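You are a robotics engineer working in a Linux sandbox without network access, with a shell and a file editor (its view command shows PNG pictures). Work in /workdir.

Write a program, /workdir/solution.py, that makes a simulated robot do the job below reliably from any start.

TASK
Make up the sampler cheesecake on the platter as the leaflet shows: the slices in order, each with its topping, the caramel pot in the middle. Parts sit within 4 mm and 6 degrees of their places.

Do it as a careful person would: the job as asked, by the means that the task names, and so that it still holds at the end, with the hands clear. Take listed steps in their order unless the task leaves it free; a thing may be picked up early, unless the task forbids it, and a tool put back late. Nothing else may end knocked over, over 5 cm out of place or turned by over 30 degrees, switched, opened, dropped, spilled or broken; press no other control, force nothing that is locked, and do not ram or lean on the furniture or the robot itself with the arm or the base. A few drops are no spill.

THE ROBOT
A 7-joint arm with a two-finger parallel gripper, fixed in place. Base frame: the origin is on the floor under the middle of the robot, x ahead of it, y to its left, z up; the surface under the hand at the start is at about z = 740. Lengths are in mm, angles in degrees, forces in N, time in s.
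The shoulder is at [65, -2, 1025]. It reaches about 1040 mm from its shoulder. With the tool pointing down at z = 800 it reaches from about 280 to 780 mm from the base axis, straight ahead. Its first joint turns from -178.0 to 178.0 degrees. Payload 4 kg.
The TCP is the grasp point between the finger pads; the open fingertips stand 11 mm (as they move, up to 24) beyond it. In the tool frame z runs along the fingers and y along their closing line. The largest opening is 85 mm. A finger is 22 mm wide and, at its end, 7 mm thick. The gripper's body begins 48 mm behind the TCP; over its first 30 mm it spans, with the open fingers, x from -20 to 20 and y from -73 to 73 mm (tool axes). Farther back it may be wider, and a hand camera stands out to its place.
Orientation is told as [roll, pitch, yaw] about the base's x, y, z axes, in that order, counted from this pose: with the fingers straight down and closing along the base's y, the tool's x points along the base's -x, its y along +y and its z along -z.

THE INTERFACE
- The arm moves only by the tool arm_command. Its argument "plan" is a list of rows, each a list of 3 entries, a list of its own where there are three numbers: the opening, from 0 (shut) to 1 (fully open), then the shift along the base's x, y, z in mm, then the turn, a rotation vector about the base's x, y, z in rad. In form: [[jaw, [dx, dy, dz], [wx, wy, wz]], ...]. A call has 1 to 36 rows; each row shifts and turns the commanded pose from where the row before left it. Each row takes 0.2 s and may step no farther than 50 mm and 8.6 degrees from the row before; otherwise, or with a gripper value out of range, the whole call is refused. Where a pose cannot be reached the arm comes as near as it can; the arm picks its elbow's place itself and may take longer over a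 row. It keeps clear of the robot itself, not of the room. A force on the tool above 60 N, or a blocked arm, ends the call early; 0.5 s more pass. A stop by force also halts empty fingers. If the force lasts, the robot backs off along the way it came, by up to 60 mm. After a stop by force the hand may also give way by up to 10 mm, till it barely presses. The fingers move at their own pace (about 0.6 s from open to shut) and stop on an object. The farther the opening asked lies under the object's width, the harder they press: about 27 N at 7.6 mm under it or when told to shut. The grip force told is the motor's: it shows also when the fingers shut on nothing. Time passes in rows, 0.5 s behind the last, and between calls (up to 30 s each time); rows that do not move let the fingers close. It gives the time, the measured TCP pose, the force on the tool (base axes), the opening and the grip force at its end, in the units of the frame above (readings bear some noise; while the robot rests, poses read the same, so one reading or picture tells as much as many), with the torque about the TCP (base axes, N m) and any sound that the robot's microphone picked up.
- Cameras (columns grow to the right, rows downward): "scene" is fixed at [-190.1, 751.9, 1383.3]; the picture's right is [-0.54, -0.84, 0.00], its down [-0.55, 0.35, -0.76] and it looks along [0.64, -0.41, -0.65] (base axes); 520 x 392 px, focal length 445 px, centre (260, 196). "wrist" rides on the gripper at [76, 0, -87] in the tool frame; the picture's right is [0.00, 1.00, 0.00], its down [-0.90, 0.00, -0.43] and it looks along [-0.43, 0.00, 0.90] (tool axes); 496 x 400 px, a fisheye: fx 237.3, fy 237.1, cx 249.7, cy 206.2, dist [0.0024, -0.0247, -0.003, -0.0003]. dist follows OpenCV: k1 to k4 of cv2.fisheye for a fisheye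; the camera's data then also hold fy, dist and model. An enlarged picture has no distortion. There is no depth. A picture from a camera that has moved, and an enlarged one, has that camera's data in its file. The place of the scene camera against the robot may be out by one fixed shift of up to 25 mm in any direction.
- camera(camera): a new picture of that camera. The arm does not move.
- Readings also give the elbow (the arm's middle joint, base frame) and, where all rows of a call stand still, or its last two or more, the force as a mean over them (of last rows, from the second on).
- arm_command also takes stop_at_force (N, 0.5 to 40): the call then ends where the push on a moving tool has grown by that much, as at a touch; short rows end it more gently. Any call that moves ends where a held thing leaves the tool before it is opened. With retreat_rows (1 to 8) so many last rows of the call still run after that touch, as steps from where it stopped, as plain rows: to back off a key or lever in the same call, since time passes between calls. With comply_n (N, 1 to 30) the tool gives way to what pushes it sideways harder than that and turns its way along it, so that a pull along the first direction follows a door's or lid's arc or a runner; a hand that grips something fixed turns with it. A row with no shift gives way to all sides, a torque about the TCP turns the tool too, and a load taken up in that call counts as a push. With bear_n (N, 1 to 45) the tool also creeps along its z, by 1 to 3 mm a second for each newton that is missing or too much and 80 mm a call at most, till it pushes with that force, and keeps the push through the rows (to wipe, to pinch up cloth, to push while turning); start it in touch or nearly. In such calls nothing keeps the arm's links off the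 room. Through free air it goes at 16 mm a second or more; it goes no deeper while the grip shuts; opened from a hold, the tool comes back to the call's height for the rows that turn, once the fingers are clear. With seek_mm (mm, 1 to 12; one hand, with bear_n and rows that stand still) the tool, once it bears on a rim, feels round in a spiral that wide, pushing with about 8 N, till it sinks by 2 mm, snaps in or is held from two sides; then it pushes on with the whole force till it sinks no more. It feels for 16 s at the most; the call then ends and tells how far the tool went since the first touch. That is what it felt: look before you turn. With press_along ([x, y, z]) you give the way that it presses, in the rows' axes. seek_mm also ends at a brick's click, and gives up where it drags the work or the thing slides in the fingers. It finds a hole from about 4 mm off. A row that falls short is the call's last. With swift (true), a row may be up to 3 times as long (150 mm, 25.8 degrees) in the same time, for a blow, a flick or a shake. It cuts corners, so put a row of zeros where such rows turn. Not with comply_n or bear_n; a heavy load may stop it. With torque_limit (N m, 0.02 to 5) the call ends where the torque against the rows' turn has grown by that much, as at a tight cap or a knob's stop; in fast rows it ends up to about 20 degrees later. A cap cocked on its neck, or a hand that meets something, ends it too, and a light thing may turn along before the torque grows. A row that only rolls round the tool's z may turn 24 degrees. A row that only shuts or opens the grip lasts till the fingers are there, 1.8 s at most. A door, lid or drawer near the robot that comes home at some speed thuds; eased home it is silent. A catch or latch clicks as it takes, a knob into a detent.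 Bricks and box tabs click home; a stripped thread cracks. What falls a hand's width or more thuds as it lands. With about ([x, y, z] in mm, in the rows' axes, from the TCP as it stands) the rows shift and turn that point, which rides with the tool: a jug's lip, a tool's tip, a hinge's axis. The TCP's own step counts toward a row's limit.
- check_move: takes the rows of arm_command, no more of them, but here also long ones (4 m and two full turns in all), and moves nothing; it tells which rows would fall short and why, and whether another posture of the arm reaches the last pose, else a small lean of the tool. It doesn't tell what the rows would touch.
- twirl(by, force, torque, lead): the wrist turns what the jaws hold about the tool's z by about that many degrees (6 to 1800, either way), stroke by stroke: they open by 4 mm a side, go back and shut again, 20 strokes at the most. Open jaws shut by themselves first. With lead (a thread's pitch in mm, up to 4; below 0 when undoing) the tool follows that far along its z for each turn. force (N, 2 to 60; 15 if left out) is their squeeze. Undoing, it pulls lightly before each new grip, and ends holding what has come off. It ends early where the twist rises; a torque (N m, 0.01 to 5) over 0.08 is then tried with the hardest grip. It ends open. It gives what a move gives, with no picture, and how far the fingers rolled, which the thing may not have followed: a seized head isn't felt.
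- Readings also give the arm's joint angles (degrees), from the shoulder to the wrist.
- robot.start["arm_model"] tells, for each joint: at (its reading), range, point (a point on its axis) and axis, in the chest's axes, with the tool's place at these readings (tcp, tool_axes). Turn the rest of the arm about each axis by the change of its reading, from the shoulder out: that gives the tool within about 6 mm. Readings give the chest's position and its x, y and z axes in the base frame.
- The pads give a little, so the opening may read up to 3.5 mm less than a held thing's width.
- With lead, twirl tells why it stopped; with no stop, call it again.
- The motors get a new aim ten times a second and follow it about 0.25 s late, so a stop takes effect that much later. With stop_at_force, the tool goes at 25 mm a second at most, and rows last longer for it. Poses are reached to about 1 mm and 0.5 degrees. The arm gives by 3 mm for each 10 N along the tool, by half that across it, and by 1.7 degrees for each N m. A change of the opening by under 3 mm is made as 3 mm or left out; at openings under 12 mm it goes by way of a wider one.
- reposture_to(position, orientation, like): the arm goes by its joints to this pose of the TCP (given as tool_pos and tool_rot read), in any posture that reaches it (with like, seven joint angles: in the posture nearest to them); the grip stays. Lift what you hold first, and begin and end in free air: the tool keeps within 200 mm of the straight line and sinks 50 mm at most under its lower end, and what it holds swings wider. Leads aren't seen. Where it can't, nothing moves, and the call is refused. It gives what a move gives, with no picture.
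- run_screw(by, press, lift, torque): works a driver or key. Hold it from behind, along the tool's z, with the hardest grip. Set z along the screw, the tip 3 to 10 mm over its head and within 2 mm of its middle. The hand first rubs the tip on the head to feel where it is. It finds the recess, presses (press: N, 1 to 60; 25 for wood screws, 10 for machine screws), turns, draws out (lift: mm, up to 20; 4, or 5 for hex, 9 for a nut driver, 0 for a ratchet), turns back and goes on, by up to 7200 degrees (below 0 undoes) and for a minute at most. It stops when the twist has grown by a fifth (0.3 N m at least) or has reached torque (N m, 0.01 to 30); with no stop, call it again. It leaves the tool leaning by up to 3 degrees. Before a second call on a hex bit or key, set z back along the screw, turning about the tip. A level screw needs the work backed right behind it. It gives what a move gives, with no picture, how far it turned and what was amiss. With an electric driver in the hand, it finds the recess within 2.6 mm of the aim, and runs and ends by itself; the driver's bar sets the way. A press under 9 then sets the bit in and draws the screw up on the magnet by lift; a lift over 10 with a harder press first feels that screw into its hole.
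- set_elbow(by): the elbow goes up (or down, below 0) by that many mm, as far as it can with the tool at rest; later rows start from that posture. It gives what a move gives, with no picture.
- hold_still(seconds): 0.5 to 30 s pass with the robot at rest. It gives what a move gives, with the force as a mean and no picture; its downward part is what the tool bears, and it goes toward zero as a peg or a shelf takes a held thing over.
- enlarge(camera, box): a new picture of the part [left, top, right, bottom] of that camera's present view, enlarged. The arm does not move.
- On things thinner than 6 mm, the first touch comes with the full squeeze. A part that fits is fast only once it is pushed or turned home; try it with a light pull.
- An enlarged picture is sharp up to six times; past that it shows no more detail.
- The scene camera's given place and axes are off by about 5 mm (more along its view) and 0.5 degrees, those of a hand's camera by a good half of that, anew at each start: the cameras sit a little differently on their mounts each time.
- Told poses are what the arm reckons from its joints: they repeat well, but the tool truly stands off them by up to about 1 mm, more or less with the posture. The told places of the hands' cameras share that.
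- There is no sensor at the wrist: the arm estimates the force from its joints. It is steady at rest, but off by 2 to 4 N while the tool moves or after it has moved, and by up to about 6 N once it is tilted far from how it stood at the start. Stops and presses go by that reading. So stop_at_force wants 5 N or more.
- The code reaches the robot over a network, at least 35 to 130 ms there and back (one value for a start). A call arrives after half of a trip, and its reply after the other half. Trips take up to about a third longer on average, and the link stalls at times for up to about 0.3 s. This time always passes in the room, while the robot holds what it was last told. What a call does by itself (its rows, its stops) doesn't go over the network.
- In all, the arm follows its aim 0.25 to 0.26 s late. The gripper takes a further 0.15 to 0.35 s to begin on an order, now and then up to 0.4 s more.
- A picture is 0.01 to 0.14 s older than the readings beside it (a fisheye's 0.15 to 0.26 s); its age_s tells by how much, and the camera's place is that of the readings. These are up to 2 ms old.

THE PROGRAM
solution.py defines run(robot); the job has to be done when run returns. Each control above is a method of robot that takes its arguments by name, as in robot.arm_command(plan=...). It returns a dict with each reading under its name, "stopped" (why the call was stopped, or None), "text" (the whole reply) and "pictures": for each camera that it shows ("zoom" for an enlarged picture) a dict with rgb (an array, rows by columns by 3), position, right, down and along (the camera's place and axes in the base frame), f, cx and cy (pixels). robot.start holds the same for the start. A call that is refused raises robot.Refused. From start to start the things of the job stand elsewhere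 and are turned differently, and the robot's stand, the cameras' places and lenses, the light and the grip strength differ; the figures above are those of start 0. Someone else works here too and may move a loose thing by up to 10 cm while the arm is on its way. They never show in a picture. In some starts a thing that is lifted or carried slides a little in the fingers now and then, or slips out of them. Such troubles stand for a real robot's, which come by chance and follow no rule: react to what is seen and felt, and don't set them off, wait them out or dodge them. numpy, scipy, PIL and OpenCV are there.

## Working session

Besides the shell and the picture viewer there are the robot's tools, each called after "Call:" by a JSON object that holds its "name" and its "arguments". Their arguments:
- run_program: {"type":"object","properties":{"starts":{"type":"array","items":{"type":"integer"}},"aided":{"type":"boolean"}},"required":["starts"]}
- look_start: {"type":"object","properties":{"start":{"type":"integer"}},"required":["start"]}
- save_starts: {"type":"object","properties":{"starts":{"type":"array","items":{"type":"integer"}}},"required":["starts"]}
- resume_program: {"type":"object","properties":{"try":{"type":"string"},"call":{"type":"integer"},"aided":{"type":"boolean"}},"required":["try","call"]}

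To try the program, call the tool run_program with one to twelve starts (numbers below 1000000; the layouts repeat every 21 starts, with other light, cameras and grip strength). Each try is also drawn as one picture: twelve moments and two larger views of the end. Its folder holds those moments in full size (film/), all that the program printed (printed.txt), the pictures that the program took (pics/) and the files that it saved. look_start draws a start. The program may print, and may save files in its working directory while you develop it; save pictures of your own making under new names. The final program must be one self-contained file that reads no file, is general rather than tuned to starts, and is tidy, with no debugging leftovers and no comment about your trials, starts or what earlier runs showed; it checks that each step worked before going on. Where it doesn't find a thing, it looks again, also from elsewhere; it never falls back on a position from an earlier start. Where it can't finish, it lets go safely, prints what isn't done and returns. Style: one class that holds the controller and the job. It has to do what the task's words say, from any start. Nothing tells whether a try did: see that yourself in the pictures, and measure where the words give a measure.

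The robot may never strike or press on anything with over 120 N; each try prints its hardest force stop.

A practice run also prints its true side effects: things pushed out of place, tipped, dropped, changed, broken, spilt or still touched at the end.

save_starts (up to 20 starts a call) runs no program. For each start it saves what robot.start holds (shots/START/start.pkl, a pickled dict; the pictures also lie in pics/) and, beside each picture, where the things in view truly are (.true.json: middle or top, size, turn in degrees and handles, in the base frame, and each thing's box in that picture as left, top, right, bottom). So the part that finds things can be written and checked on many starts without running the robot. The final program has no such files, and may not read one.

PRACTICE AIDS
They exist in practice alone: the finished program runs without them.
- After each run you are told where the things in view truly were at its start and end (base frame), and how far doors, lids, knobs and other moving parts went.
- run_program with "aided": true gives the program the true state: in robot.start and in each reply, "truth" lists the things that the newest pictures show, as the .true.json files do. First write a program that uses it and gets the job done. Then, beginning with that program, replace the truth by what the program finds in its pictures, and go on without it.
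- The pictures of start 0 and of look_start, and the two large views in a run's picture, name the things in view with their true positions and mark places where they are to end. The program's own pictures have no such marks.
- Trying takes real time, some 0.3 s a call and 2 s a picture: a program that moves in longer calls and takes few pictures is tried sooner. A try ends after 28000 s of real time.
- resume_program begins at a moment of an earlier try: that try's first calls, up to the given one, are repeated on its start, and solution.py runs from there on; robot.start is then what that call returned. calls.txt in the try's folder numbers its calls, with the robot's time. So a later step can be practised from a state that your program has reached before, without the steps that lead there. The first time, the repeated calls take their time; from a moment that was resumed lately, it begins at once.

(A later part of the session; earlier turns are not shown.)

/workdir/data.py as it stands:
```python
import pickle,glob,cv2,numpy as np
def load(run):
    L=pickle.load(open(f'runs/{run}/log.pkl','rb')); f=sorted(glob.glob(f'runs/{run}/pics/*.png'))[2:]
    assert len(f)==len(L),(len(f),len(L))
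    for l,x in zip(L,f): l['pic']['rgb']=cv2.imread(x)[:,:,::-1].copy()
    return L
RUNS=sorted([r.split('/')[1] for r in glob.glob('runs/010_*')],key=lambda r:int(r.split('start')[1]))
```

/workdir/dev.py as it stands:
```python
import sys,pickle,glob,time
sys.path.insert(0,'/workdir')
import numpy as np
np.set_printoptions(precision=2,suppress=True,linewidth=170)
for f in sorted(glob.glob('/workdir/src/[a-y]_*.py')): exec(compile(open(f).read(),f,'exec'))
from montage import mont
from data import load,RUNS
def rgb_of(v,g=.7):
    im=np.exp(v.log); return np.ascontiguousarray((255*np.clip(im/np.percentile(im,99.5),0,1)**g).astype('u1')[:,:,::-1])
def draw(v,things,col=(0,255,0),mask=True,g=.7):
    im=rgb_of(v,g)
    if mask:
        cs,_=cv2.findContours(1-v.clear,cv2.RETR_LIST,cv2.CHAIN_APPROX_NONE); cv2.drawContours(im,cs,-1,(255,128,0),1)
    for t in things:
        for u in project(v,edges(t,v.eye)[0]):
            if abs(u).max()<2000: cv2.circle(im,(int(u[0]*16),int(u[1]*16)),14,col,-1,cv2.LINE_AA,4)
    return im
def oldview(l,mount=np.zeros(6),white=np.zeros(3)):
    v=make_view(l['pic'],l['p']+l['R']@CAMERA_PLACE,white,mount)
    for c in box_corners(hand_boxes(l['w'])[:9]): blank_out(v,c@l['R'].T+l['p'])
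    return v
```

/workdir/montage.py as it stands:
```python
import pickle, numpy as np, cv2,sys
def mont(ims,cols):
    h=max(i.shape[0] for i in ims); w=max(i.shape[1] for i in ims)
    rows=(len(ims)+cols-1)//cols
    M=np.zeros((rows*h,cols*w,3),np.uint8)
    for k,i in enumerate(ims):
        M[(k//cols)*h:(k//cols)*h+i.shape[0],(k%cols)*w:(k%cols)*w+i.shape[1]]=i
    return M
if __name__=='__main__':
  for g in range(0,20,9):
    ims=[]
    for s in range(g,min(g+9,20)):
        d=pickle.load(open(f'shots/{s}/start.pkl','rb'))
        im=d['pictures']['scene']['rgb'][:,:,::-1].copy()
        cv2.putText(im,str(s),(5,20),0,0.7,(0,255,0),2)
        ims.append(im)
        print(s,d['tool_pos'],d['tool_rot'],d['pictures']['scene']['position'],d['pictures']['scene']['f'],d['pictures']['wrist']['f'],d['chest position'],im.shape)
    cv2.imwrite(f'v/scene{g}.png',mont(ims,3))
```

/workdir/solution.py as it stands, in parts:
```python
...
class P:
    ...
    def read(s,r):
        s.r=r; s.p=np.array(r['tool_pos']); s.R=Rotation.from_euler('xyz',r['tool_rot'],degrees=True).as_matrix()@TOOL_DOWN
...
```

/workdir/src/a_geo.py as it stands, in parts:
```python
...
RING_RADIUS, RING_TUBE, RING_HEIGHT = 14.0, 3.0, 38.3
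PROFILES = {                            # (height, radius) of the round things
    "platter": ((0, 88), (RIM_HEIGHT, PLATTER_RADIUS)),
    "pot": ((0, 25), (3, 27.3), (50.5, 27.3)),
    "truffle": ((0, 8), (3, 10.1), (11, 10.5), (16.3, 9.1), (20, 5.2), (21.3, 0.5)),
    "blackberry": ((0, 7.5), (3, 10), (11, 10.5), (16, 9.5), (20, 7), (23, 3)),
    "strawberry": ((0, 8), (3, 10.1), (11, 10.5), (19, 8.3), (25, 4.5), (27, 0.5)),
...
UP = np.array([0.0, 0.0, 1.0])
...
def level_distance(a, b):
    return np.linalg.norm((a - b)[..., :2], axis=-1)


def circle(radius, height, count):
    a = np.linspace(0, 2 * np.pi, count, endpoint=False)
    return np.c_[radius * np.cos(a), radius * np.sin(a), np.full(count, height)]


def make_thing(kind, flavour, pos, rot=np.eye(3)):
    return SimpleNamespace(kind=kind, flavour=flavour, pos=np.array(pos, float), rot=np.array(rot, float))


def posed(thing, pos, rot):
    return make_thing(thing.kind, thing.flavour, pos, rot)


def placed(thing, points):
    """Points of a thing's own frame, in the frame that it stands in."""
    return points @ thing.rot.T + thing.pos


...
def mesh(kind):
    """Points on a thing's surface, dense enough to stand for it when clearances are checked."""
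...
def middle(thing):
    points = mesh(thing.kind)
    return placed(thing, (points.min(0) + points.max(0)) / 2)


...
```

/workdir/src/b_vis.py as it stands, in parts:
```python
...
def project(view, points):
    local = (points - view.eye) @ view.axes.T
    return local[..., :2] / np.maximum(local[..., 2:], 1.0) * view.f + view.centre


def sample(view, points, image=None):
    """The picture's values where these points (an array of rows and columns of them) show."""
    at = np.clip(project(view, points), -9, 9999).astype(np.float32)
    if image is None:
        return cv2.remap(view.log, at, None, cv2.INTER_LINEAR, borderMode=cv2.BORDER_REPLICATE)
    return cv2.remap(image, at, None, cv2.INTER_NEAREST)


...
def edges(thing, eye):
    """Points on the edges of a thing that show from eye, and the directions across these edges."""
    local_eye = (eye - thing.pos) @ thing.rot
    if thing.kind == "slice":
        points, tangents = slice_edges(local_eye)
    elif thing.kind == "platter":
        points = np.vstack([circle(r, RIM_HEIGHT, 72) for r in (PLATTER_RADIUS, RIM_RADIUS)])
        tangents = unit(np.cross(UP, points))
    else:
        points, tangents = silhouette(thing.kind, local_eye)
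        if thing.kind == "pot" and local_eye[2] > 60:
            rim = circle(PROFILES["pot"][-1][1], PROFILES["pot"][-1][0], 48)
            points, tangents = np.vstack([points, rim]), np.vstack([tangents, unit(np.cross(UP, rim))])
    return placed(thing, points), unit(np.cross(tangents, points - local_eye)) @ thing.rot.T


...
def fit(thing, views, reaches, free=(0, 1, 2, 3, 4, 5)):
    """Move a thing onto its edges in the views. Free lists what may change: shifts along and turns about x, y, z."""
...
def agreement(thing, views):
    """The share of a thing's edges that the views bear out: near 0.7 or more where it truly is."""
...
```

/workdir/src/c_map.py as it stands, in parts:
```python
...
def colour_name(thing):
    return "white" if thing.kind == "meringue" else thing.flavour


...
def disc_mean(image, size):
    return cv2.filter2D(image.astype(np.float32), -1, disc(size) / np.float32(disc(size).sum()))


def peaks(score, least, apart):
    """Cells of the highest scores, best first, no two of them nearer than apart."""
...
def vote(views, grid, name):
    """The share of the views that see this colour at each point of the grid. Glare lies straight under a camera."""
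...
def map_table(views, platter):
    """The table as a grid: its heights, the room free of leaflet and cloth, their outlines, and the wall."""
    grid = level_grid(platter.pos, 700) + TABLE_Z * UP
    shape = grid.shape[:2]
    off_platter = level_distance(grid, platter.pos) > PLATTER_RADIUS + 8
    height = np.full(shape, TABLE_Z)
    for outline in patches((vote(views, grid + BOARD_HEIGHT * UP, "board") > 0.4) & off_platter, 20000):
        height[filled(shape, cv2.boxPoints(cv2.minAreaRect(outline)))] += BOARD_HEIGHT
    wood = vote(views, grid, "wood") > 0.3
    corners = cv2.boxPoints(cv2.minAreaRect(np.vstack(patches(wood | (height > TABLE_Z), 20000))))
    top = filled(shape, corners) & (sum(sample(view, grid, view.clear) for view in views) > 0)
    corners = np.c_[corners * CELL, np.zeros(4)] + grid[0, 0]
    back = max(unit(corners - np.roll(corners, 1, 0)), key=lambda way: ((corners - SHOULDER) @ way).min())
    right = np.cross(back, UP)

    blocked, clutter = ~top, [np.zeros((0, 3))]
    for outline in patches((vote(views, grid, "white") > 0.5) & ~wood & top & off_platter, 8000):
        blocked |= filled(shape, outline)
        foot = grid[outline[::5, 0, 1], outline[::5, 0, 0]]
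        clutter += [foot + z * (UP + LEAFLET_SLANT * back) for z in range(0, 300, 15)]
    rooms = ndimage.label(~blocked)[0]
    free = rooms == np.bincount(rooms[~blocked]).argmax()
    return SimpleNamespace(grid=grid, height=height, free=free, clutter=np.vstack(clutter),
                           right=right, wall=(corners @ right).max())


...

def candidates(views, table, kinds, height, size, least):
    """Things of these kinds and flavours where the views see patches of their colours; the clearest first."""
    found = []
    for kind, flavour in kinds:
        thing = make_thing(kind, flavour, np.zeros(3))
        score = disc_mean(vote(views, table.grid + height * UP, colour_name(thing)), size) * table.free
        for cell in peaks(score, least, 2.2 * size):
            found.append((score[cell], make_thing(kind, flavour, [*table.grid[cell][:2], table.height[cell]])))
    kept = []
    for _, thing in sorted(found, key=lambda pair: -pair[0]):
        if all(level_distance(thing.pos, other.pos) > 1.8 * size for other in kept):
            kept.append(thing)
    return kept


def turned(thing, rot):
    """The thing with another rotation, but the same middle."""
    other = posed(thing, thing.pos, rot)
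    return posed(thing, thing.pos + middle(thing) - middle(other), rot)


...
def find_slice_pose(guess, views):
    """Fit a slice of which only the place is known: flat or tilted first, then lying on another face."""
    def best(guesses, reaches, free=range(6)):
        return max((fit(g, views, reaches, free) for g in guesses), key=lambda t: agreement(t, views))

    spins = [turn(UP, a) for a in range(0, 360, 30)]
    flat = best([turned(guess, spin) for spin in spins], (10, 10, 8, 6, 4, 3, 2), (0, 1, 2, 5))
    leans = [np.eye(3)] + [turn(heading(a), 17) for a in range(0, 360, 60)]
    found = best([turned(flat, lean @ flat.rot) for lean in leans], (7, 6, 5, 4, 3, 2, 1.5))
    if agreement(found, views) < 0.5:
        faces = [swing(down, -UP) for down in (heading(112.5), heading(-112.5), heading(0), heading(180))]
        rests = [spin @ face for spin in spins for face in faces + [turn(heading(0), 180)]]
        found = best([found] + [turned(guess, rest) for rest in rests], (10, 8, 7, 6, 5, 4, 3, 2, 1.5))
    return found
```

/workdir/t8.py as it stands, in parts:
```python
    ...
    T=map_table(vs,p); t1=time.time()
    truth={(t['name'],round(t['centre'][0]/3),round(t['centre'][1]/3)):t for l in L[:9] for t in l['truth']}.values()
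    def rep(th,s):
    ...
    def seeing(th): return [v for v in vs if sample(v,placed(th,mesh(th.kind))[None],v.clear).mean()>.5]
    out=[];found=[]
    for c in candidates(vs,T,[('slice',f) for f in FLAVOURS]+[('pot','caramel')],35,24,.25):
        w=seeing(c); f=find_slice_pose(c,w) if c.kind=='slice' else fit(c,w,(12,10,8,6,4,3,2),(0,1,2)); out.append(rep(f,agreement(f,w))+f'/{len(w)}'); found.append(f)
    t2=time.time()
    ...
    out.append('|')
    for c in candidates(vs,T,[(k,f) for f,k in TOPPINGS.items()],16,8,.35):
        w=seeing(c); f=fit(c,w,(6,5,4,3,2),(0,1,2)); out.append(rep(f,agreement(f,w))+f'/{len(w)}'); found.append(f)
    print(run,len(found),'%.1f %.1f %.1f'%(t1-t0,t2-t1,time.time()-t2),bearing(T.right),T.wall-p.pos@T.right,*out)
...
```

View /workdir/v/a.png

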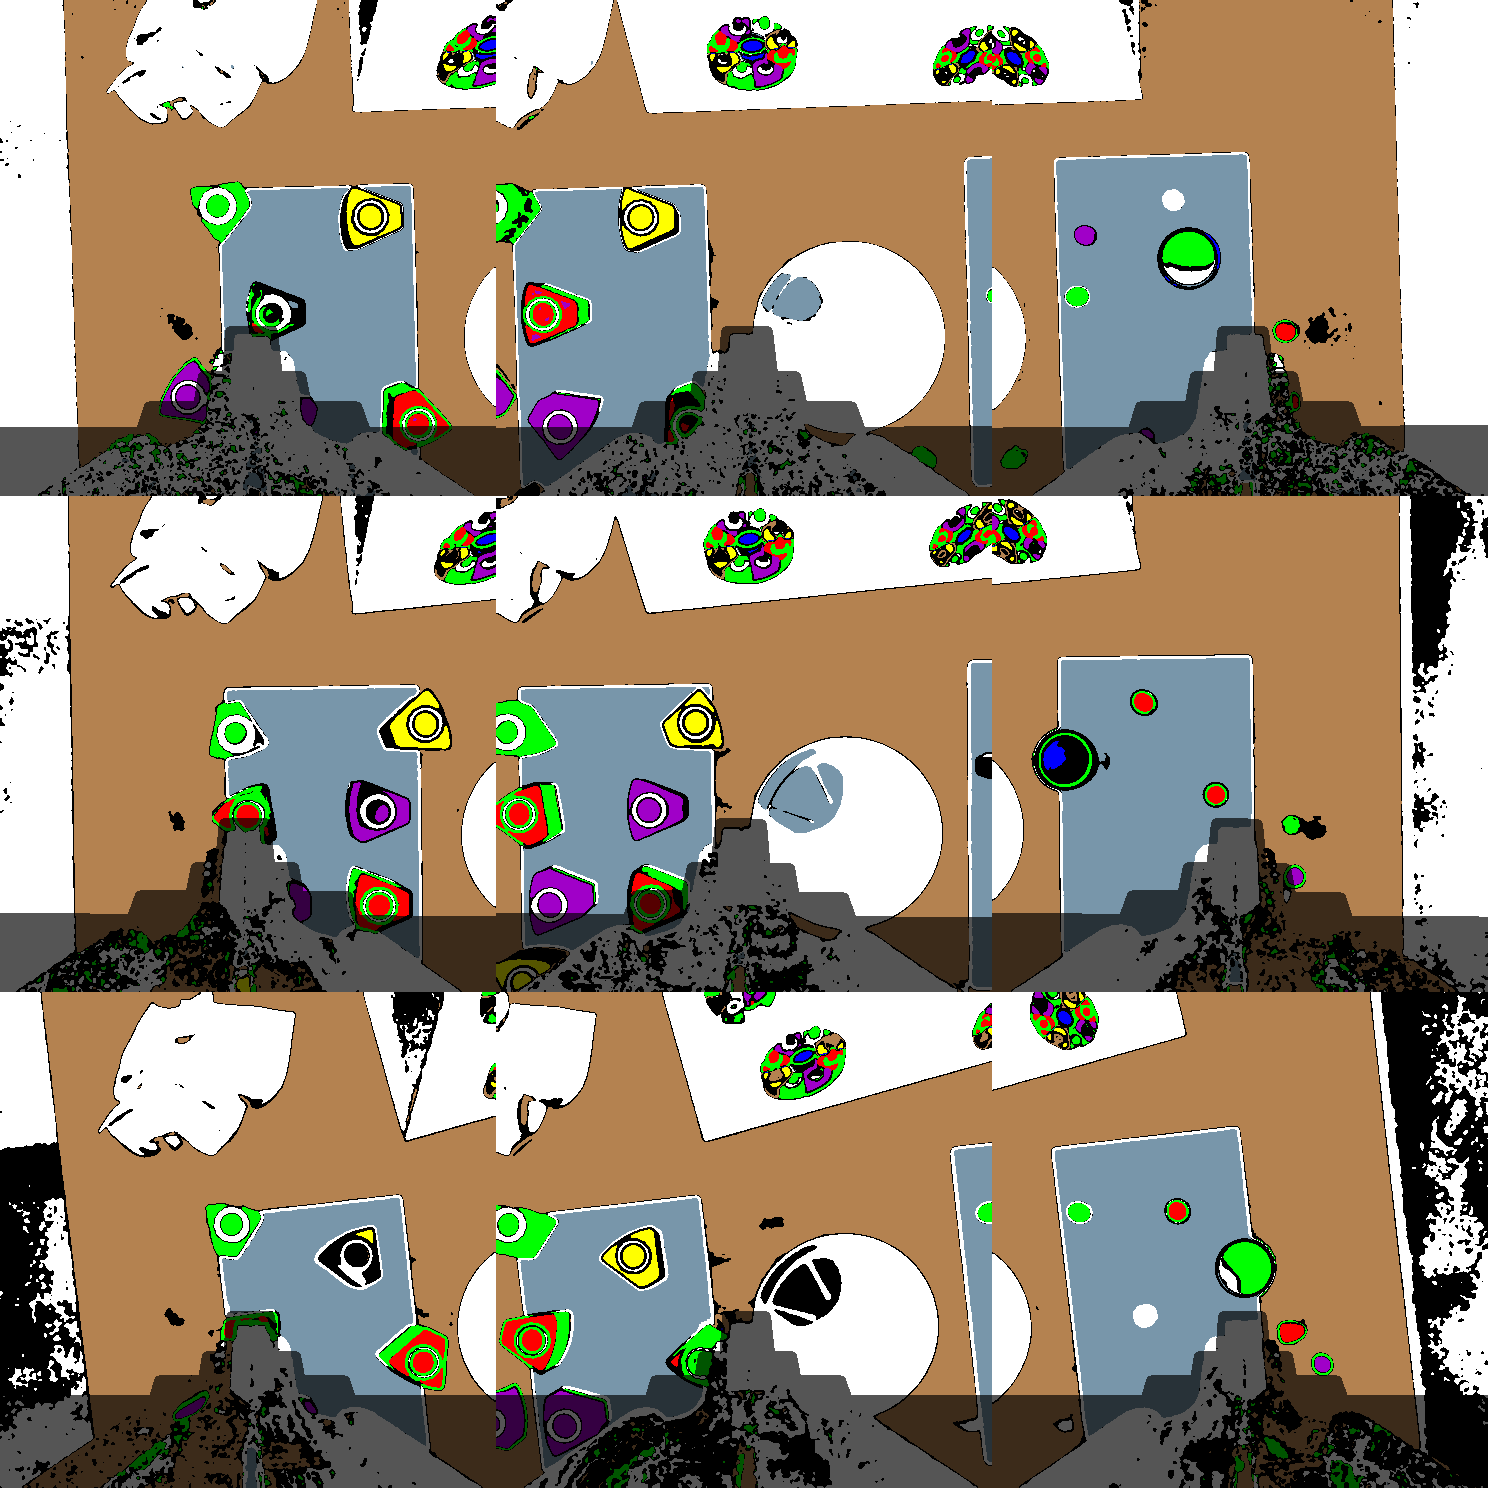

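```bash
cd /workdir && python3 - <<'E'
s=open('src/c_map.py').read()
a=s.index('def candidates('); b=s.index('def turned(')
s=s[:a]+'''def candidates(views, table, kinds, height, size):
    """Things of these kinds and flavours where the views see patches of their colours; the clearest first."""
    found = []
    for kind, flavour in kinds:
        share = vote(views, table.grid + height * UP, colour_name(make_thing(kind, flavour, UP)))
        score = (disc_mean(share, size) - disc_mean(share, 2.5 * size)) * table.free
        rank = 0.5 if flavour == "chocolate" else 1.0  # a washed-out red looks brown
        for cell in peaks(score, 0.4 if kind == "meringue" else 0.2, 2.2 * size):
            found.append((rank * score[cell], make_thing(kind, flavour, [*table.grid[cell][:2], table.height[cell]])))
    kept = []
    for _, thing in sorted(found, key=lambda pair: -pair[0]):
        if all(level_distance(thing.pos, other.pos) > 1.8 * size for other in kept):
            kept.append(thing)
    return kept


def showing(thing, views):
    """The views that show most of a thing."""
    return [view for view in views if sample(view, placed(thing, mesh(thing.kind))[None], view.clear).mean() > 0.5]


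def best_fit(guesses, views, reaches, free=range(6), score=agreement):
    return max((fit(guess, views, reaches, free) for guess in guesses), key=lambda thing: score(thing, views))


'''+s[b:]
s=s.replace('''    def best(guesses, reaches, free=range(6)):
        return max((fit(g, views, reaches, free) for g in guesses), key=lambda t: agreement(t, views))

''','')
s=s.replace("best([turned(guess, spin) for spin in spins], (10","best_fit([turned(guess, spin) for spin in spins], views, (10").replace("best([turned(flat, lean @ flat.rot) for lean in leans], (","best_fit([turned(flat, lean @ flat.rot) for lean in leans], views, (").replace("best([found] + [turned(guess, rest) for rest in rests], (","best_fit([found] + [turned(guess, rest) for rest in rests], views, (")
s=s.replace("    free = rooms == np.bincount(rooms[~blocked]).argmax()\n","    free = ndimage.binary_erosion(rooms == np.bincount(rooms[~blocked]).argmax(), iterations=2)\n")
s+='''
def find_round_pose(guess, views, size):
    """Fit an upright round thing that stands within about size of the guess."""
    shifts = np.vstack([np.zeros(3), circle(0.5 * size, 0, 6)])
    guesses = [posed(guess, guess.pos + shift, np.eye(3)) for shift in shifts]
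    return fit(best_fit(guesses, views, (0.5 * size, 0.4 * size, 3, 2), (0, 1)), views, (3, 2, 1.5), (0, 1, 2))

'''
open('src/c_map.py','w').write(s)
s=open('src/b_vis.py').read()
s=s.replace('''            rim = circle(PROFILES["pot"][-1][1], PROFILES["pot"][-1][0], 48)
''','''            height, outer = PROFILES["pot"][-1]
            rim = np.vstack([circle(outer, height, 48), circle(outer - POT_WALL, height, 48)])
''')
open('src/b_vis.py','w').write(s)
s=open('src/a_geo.py').read()
s=s.replace("PROFILES = {","POT_WALL = 2.5\nPROFILES = {")
open('src/a_geo.py','w').write(s)
s=open('t8.py').read()
s=s.replace(",35,24,.25)",",35,24)").replace(",16,8,.35)",",16,8)").replace("seeing(c)","showing(c,vs)").replace("fit(c,w,(12,10,8,6,4,3,2),(0,1,2))","find_round_pose(c,w,16)").replace("fit(c,w,(6,5,4,3,2),(0,1,2))","find_round_pose(c,w,8)").replace("for l in L[:9] for t","for l in L[::-1] for t")
s=s.replace("w=showing(c,vs); f=","w=showing(c,vs) or vs; f=")
open('t8.py','w').write(s)
E
python3 t8.py 2>&1 | cut -c1-200 | head -70
```

```text
Traceback (most recent call last):
  File "/workdir/t8.py", line 25, in <module>
    w=showing(c,vs) or vs; f=find_round_pose(c,w,8); out.append(rep(f,agreement(f,w))+f'/{len(w)}'); found.append(f)
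                                                                ~~~^^^^^^^^^^^^^^^^^^
  File "/workdir/t8.py", line 14, in rep
    return '%.2f'%s if ok else f"\n  BAD {th.kind} {th.flavour} {t['name']} {d} tilt {tilt(th):.0f}/{t['tilt']} {s:.2f}\n"
                                                                                                     ~^^^^^^^^
KeyError: 'tilt'
```

View /workdir/v/a.png

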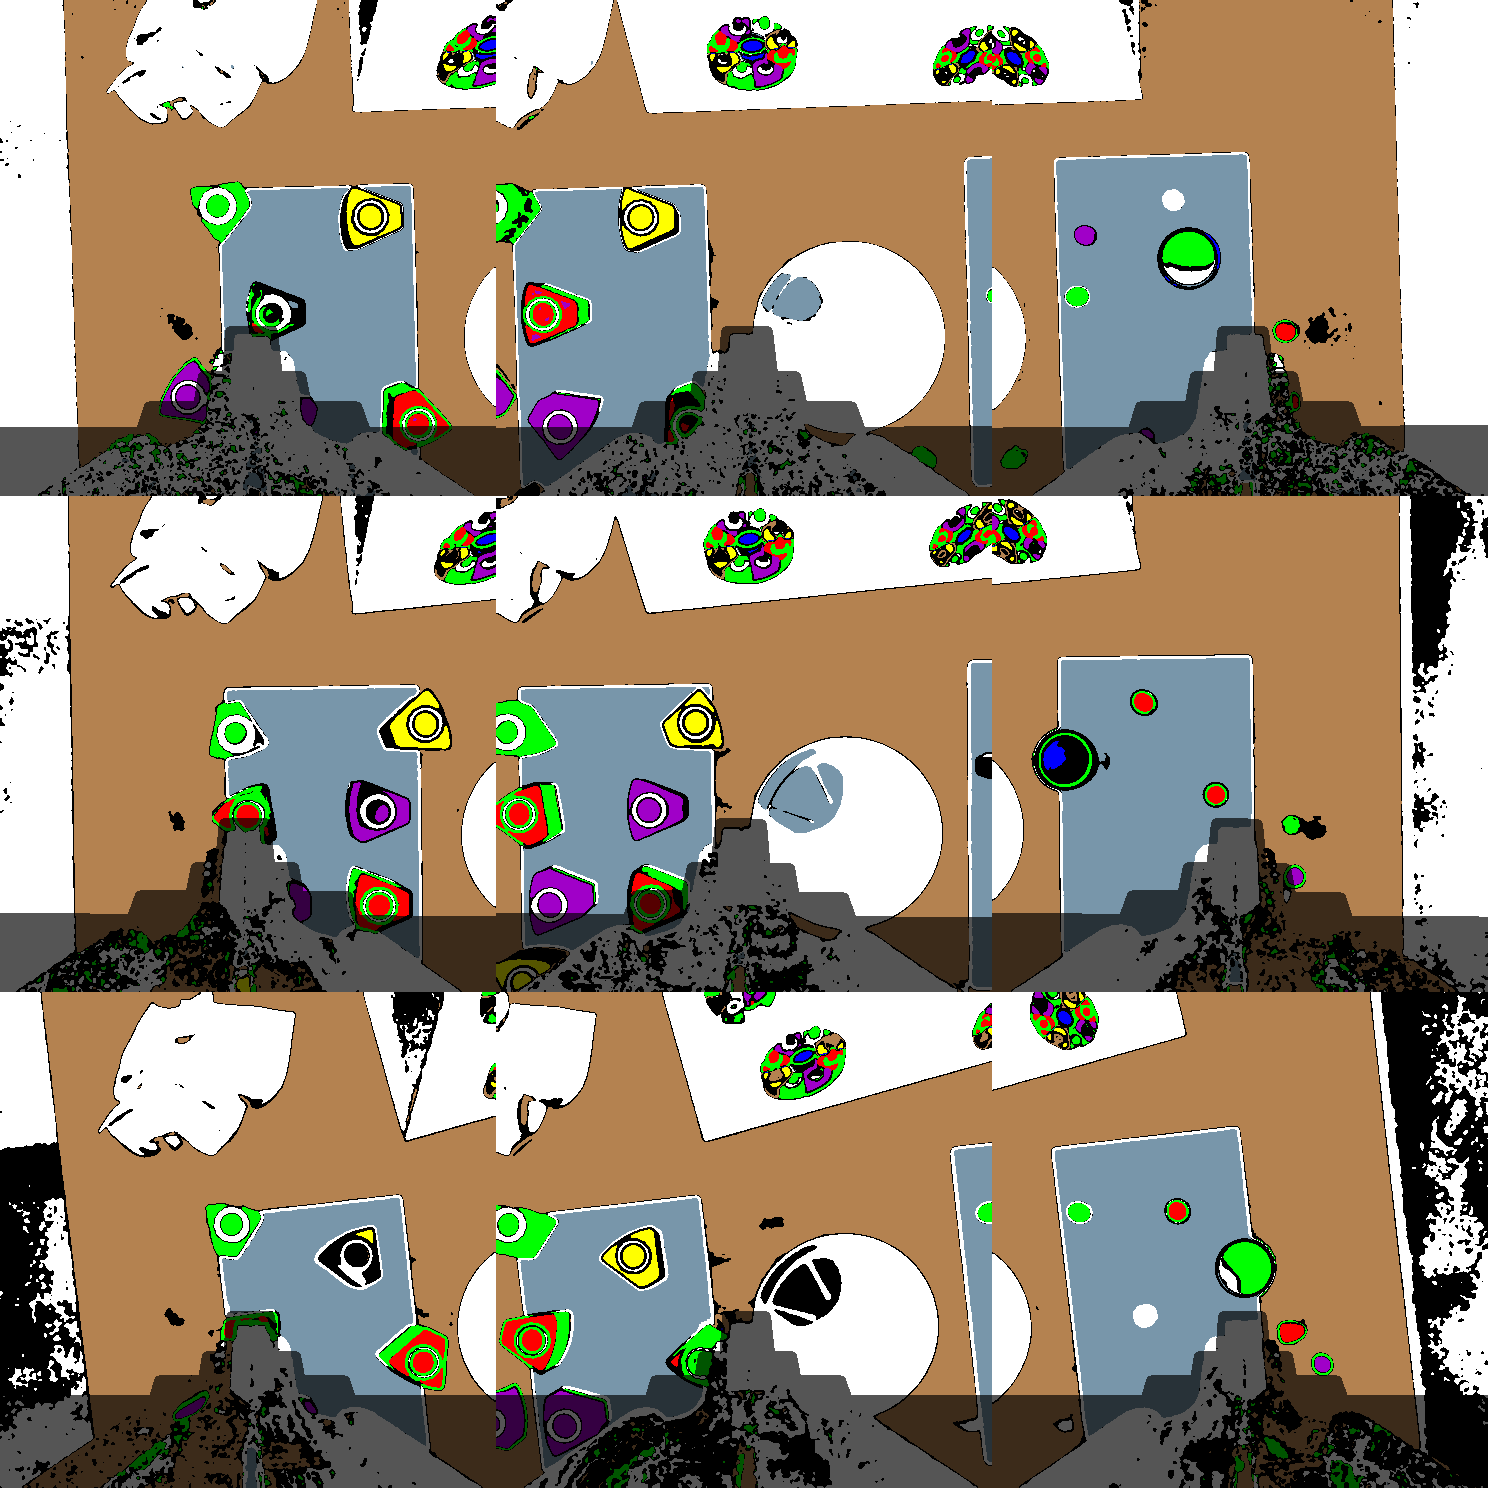

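```bash
cd /workdir && sed -i "s/{t\['tilt'\]}/{t.get('tilt')}/" t8.py && python3 t8.py 2>&1 | cut -c1-170 | grep -v '^/[0-9] *$' | head -60
```

```text
010_start0 19 1.5 5.8 2.2 -45.147295169535724 484.2265866302882 0.38/4 0.68/2 0.67/3 
  BAD slice blackberry blackberry cheesecake slice [ 0.87  1.74 -7.48] tilt 5/0 0.79
/1 0.74/4 0.72/4 0.71/3 0.66/2 0.64/2 | 0.58/1 0.75/4 0.65/2 0.55/2 0.66/2 
  BAD meringue lemon meringue [295.49 -28.44  -9.95] tilt 0/0 0.33
  BAD meringue lemon cheesecloth [-34.85 -52.35  -7.68] tilt 0/None 0.45
  BAD meringue lemon cheesecloth [-28.26  61.45  -8.14] tilt 0/None 0.46
/1 0.82/3 0.76/4
010_start3 21 1.5 7.1 2.3 -101.6592961130439 524.536351574779 
  BAD pot caramel truffle [ 75.24 -38.53  12.37] tilt 0/0 0.44
  BAD slice blackberry blackberry cheesecake slice [ 2.16 -0.07 -2.05] tilt 6/0 0.74
  BAD slice lemon lemon cheesecake slice [  7.91   5.6  -20.39] tilt 6/16 0.60
  BAD slice lemon lemon cheesecake slice [-1.03  3.55 -9.02] tilt 3/0 0.76
/1 0.79/3 0.73/2 
  BAD slice blackberry blackberry cheesecake slice [ 1.85  0.86 -2.37] tilt 7/0 0.65
/2 0.64/4 
  BAD slice strawberry strawberry [-8.27 -6.74 -8.4 ] tilt 121/0 0.38
  BAD slice chocolate chocolate cheesecake slice [-0.9  -1.06 -4.21] tilt 1/0 0.72
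/1 | 0.62/2 
  BAD blackberry blackberry truffle [  59.61 -123.56   -0.91] tilt 0/0 0.76
/2 0.57/3 0.63/3 
  BAD meringue lemon chocolate cheesecake slice [ -71.6  -133.23  -18.26] tilt 0/0 0.52
/1 0.57/2 
  BAD meringue lemon blackberry cheesecake slice [256.14 116.73  -8.1 ] tilt 0/0 0.21
  BAD meringue lemon chocolate cheesecake slice [ -71.16 -111.28  -17.91] tilt 0/0 0.36
  BAD meringue lemon chocolate cheesecake slice [ 247.74 -157.97  -17.46] tilt 0/0 0.35
/2 0.87/2 0.84/4
010_start7 17 1.6 5.8 2.0 -45.351509569511705 492.6055760424441 
  BAD pot caramel truffle [104.69 -11.67   2.93] tilt 0/0 0.39
/2 0.68/4 0.70/3 
  BAD slice lemon lemon cheesecake slice [ 0.87  1.33 -3.22] tilt 1/0 0.62
/2 0.71/4 0.69/2 0.69/2 0.65/2 0.58/2 | 0.61/2 0.62/2 
  BAD blackberry blackberry truffle [ 48.71 -55.5  -11.82] tilt 0/0 0.71
/2 0.74/3 0.58/4 0.37/2 0.78/3 0.73/3
010_start10 25 1.4 7.7 2.3 -45.202461876293526 471.6447684513965 0.69/4 
  BAD pot caramel strawberry [64.38 63.32 10.59] tilt 0/0 0.35
/4 0.70/2 0.76/3 0.70/4 0.66/2 0.76/2 
  BAD slice blackberry strawberry [ 51.1  -57.98  -5.  ] tilt 92/0 0.25
/4 0.70/2 | 0.52/4 0.66/2 0.55/4 0.55/4 
  BAD meringue lemon chocolate cheesecake slice [-102.8    -5.46  -17.66] tilt 0/0 0.32
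  BAD meringue lemon lemon cheesecake slice [181.54 149.07 -16.9 ] tilt 0/0 0.38
  BAD meringue lemon chocolate cheesecake slice [-56.88 215.07 -14.85] tilt 0/17 0.37
  BAD meringue lemon chocolate cheesecake slice [240.41  58.02 -14.44] tilt 0/17 0.29
/2 0.76/4 0.84/3 
  BAD blackberry blackberry lemon cheesecake slice [174.11 171.   -19.11] tilt 0/0 0.37
  BAD blackberry blackberry lemon cheesecake slice [171.24 129.24 -20.71] tilt 0/0 0.32
  BAD truffle chocolate chocolate cheesecake slice [  7.45  13.12 -18.09] tilt 0/17 0.54
  BAD truffle chocolate lemon cheesecake slice [152.02 160.29 -20.49] tilt 0/0 0.41
  BAD truffle chocolate chocolate cheesecake slice [ -7.48 -20.4   -6.72] tilt 0/17 0.34
  BAD truffle chocolate chocolate cheesecake slice [ -6.24  27.93 -16.24] tilt 0/17 0.37
010_start11 30 1.4 6.1 2.4 -48.65222136890211 525.3192718252127 0.71/4 
  BAD slice lemon lemon cheesecake slice [-0.42  0.87 -0.08] tilt 5/0 0.80
/1 0.75/3 0.78/3 
  BAD slice lemon lemon cheesecake slice [ -4.34   1.06 -11.99] tilt 0/0 0.67
/1 0.71/2 
  BAD pot caramel strawberry [45.14 72.45 11.43] tilt 0/0 0.41
/4 0.63/4 
  BAD slice chocolate chocolate cheesecake slice [ -8.26   4.71 -18.72] tilt 151/18 0.66
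/2 | 
  BAD blackberry blackberry truffle [ 36.66 -61.79  -5.09] tilt 0/0 0.50
/4 0.48/4 0.65/3 0.62/2 0.67/3 
```

```bash
cd /workdir && cat > t9.py <<'E'
from dev import *
M=pickle.load(open('mounts.pkl','rb')); ims=[]
for run in RUNS:
    L=load(run); ls=[l for l in L if 'thing' in l and 'pot' in l['thing']['name']]
    if not ls: continue
    t=ls[0]['thing']; vs=[oldview(l,M[run]) for l in ls]; th=make_thing('pot','caramel',np.array(t['centre'])-[0,0,25]); f=fit(th,vs,(3,2,1.5,1))
    print(run,t,f.pos-th.pos,agreement(f,vs)); ims+=[cv2.resize(draw(v,[f]),(400,400)) for v in vs]
    ws=showing(f,[oldview(l,M[run]) for l in L if l['tag']=='survey']); print(len(ws),[round(agreement(f,[w]),2) for w in ws])
    u=project(ws[0],middle(f)).astype(int); ims.append(cv2.resize(draw(ws[0],[f])[max(0,u[1]-60):u[1]+60,max(0,u[0]-60):u[0]+60],(400,400)))
a=cv2.imread('v/a.png'); cv2.imwrite('v/b.png',np.vstack([a,mont(ims[:4],4)]))
E
python3 t9.py | cut -c1-250
```

```text
010_start0 {'name': 'caramel pot', 'centre': [704.0, 242.0, 775.0], 'size': [55.0, 55.0, 51.0], 'yaw': 55.0, 'tilt': 0, 'foot_top_z': [750.0, 801.0]} [ 0.61 -0.18 -0.88] 0.7111652404630091
4 [np.float64(0.41), np.float64(0.51), np.float64(0.31), np.float64(0.41)]
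010_start16 {'name': 'caramel pot', 'centre': [709.0, 110.0, 775.0], 'size': [55.0, 55.0, 51.0], 'yaw': -140.0, 'tilt': 0, 'foot_top_z': [750.0, 801.0]} [-0.69  0.05 -0.46] 0.7475743855752252
4 [np.float64(0.32), np.float64(0.42), np.float64(0.45), np.float64(0.48)]
```

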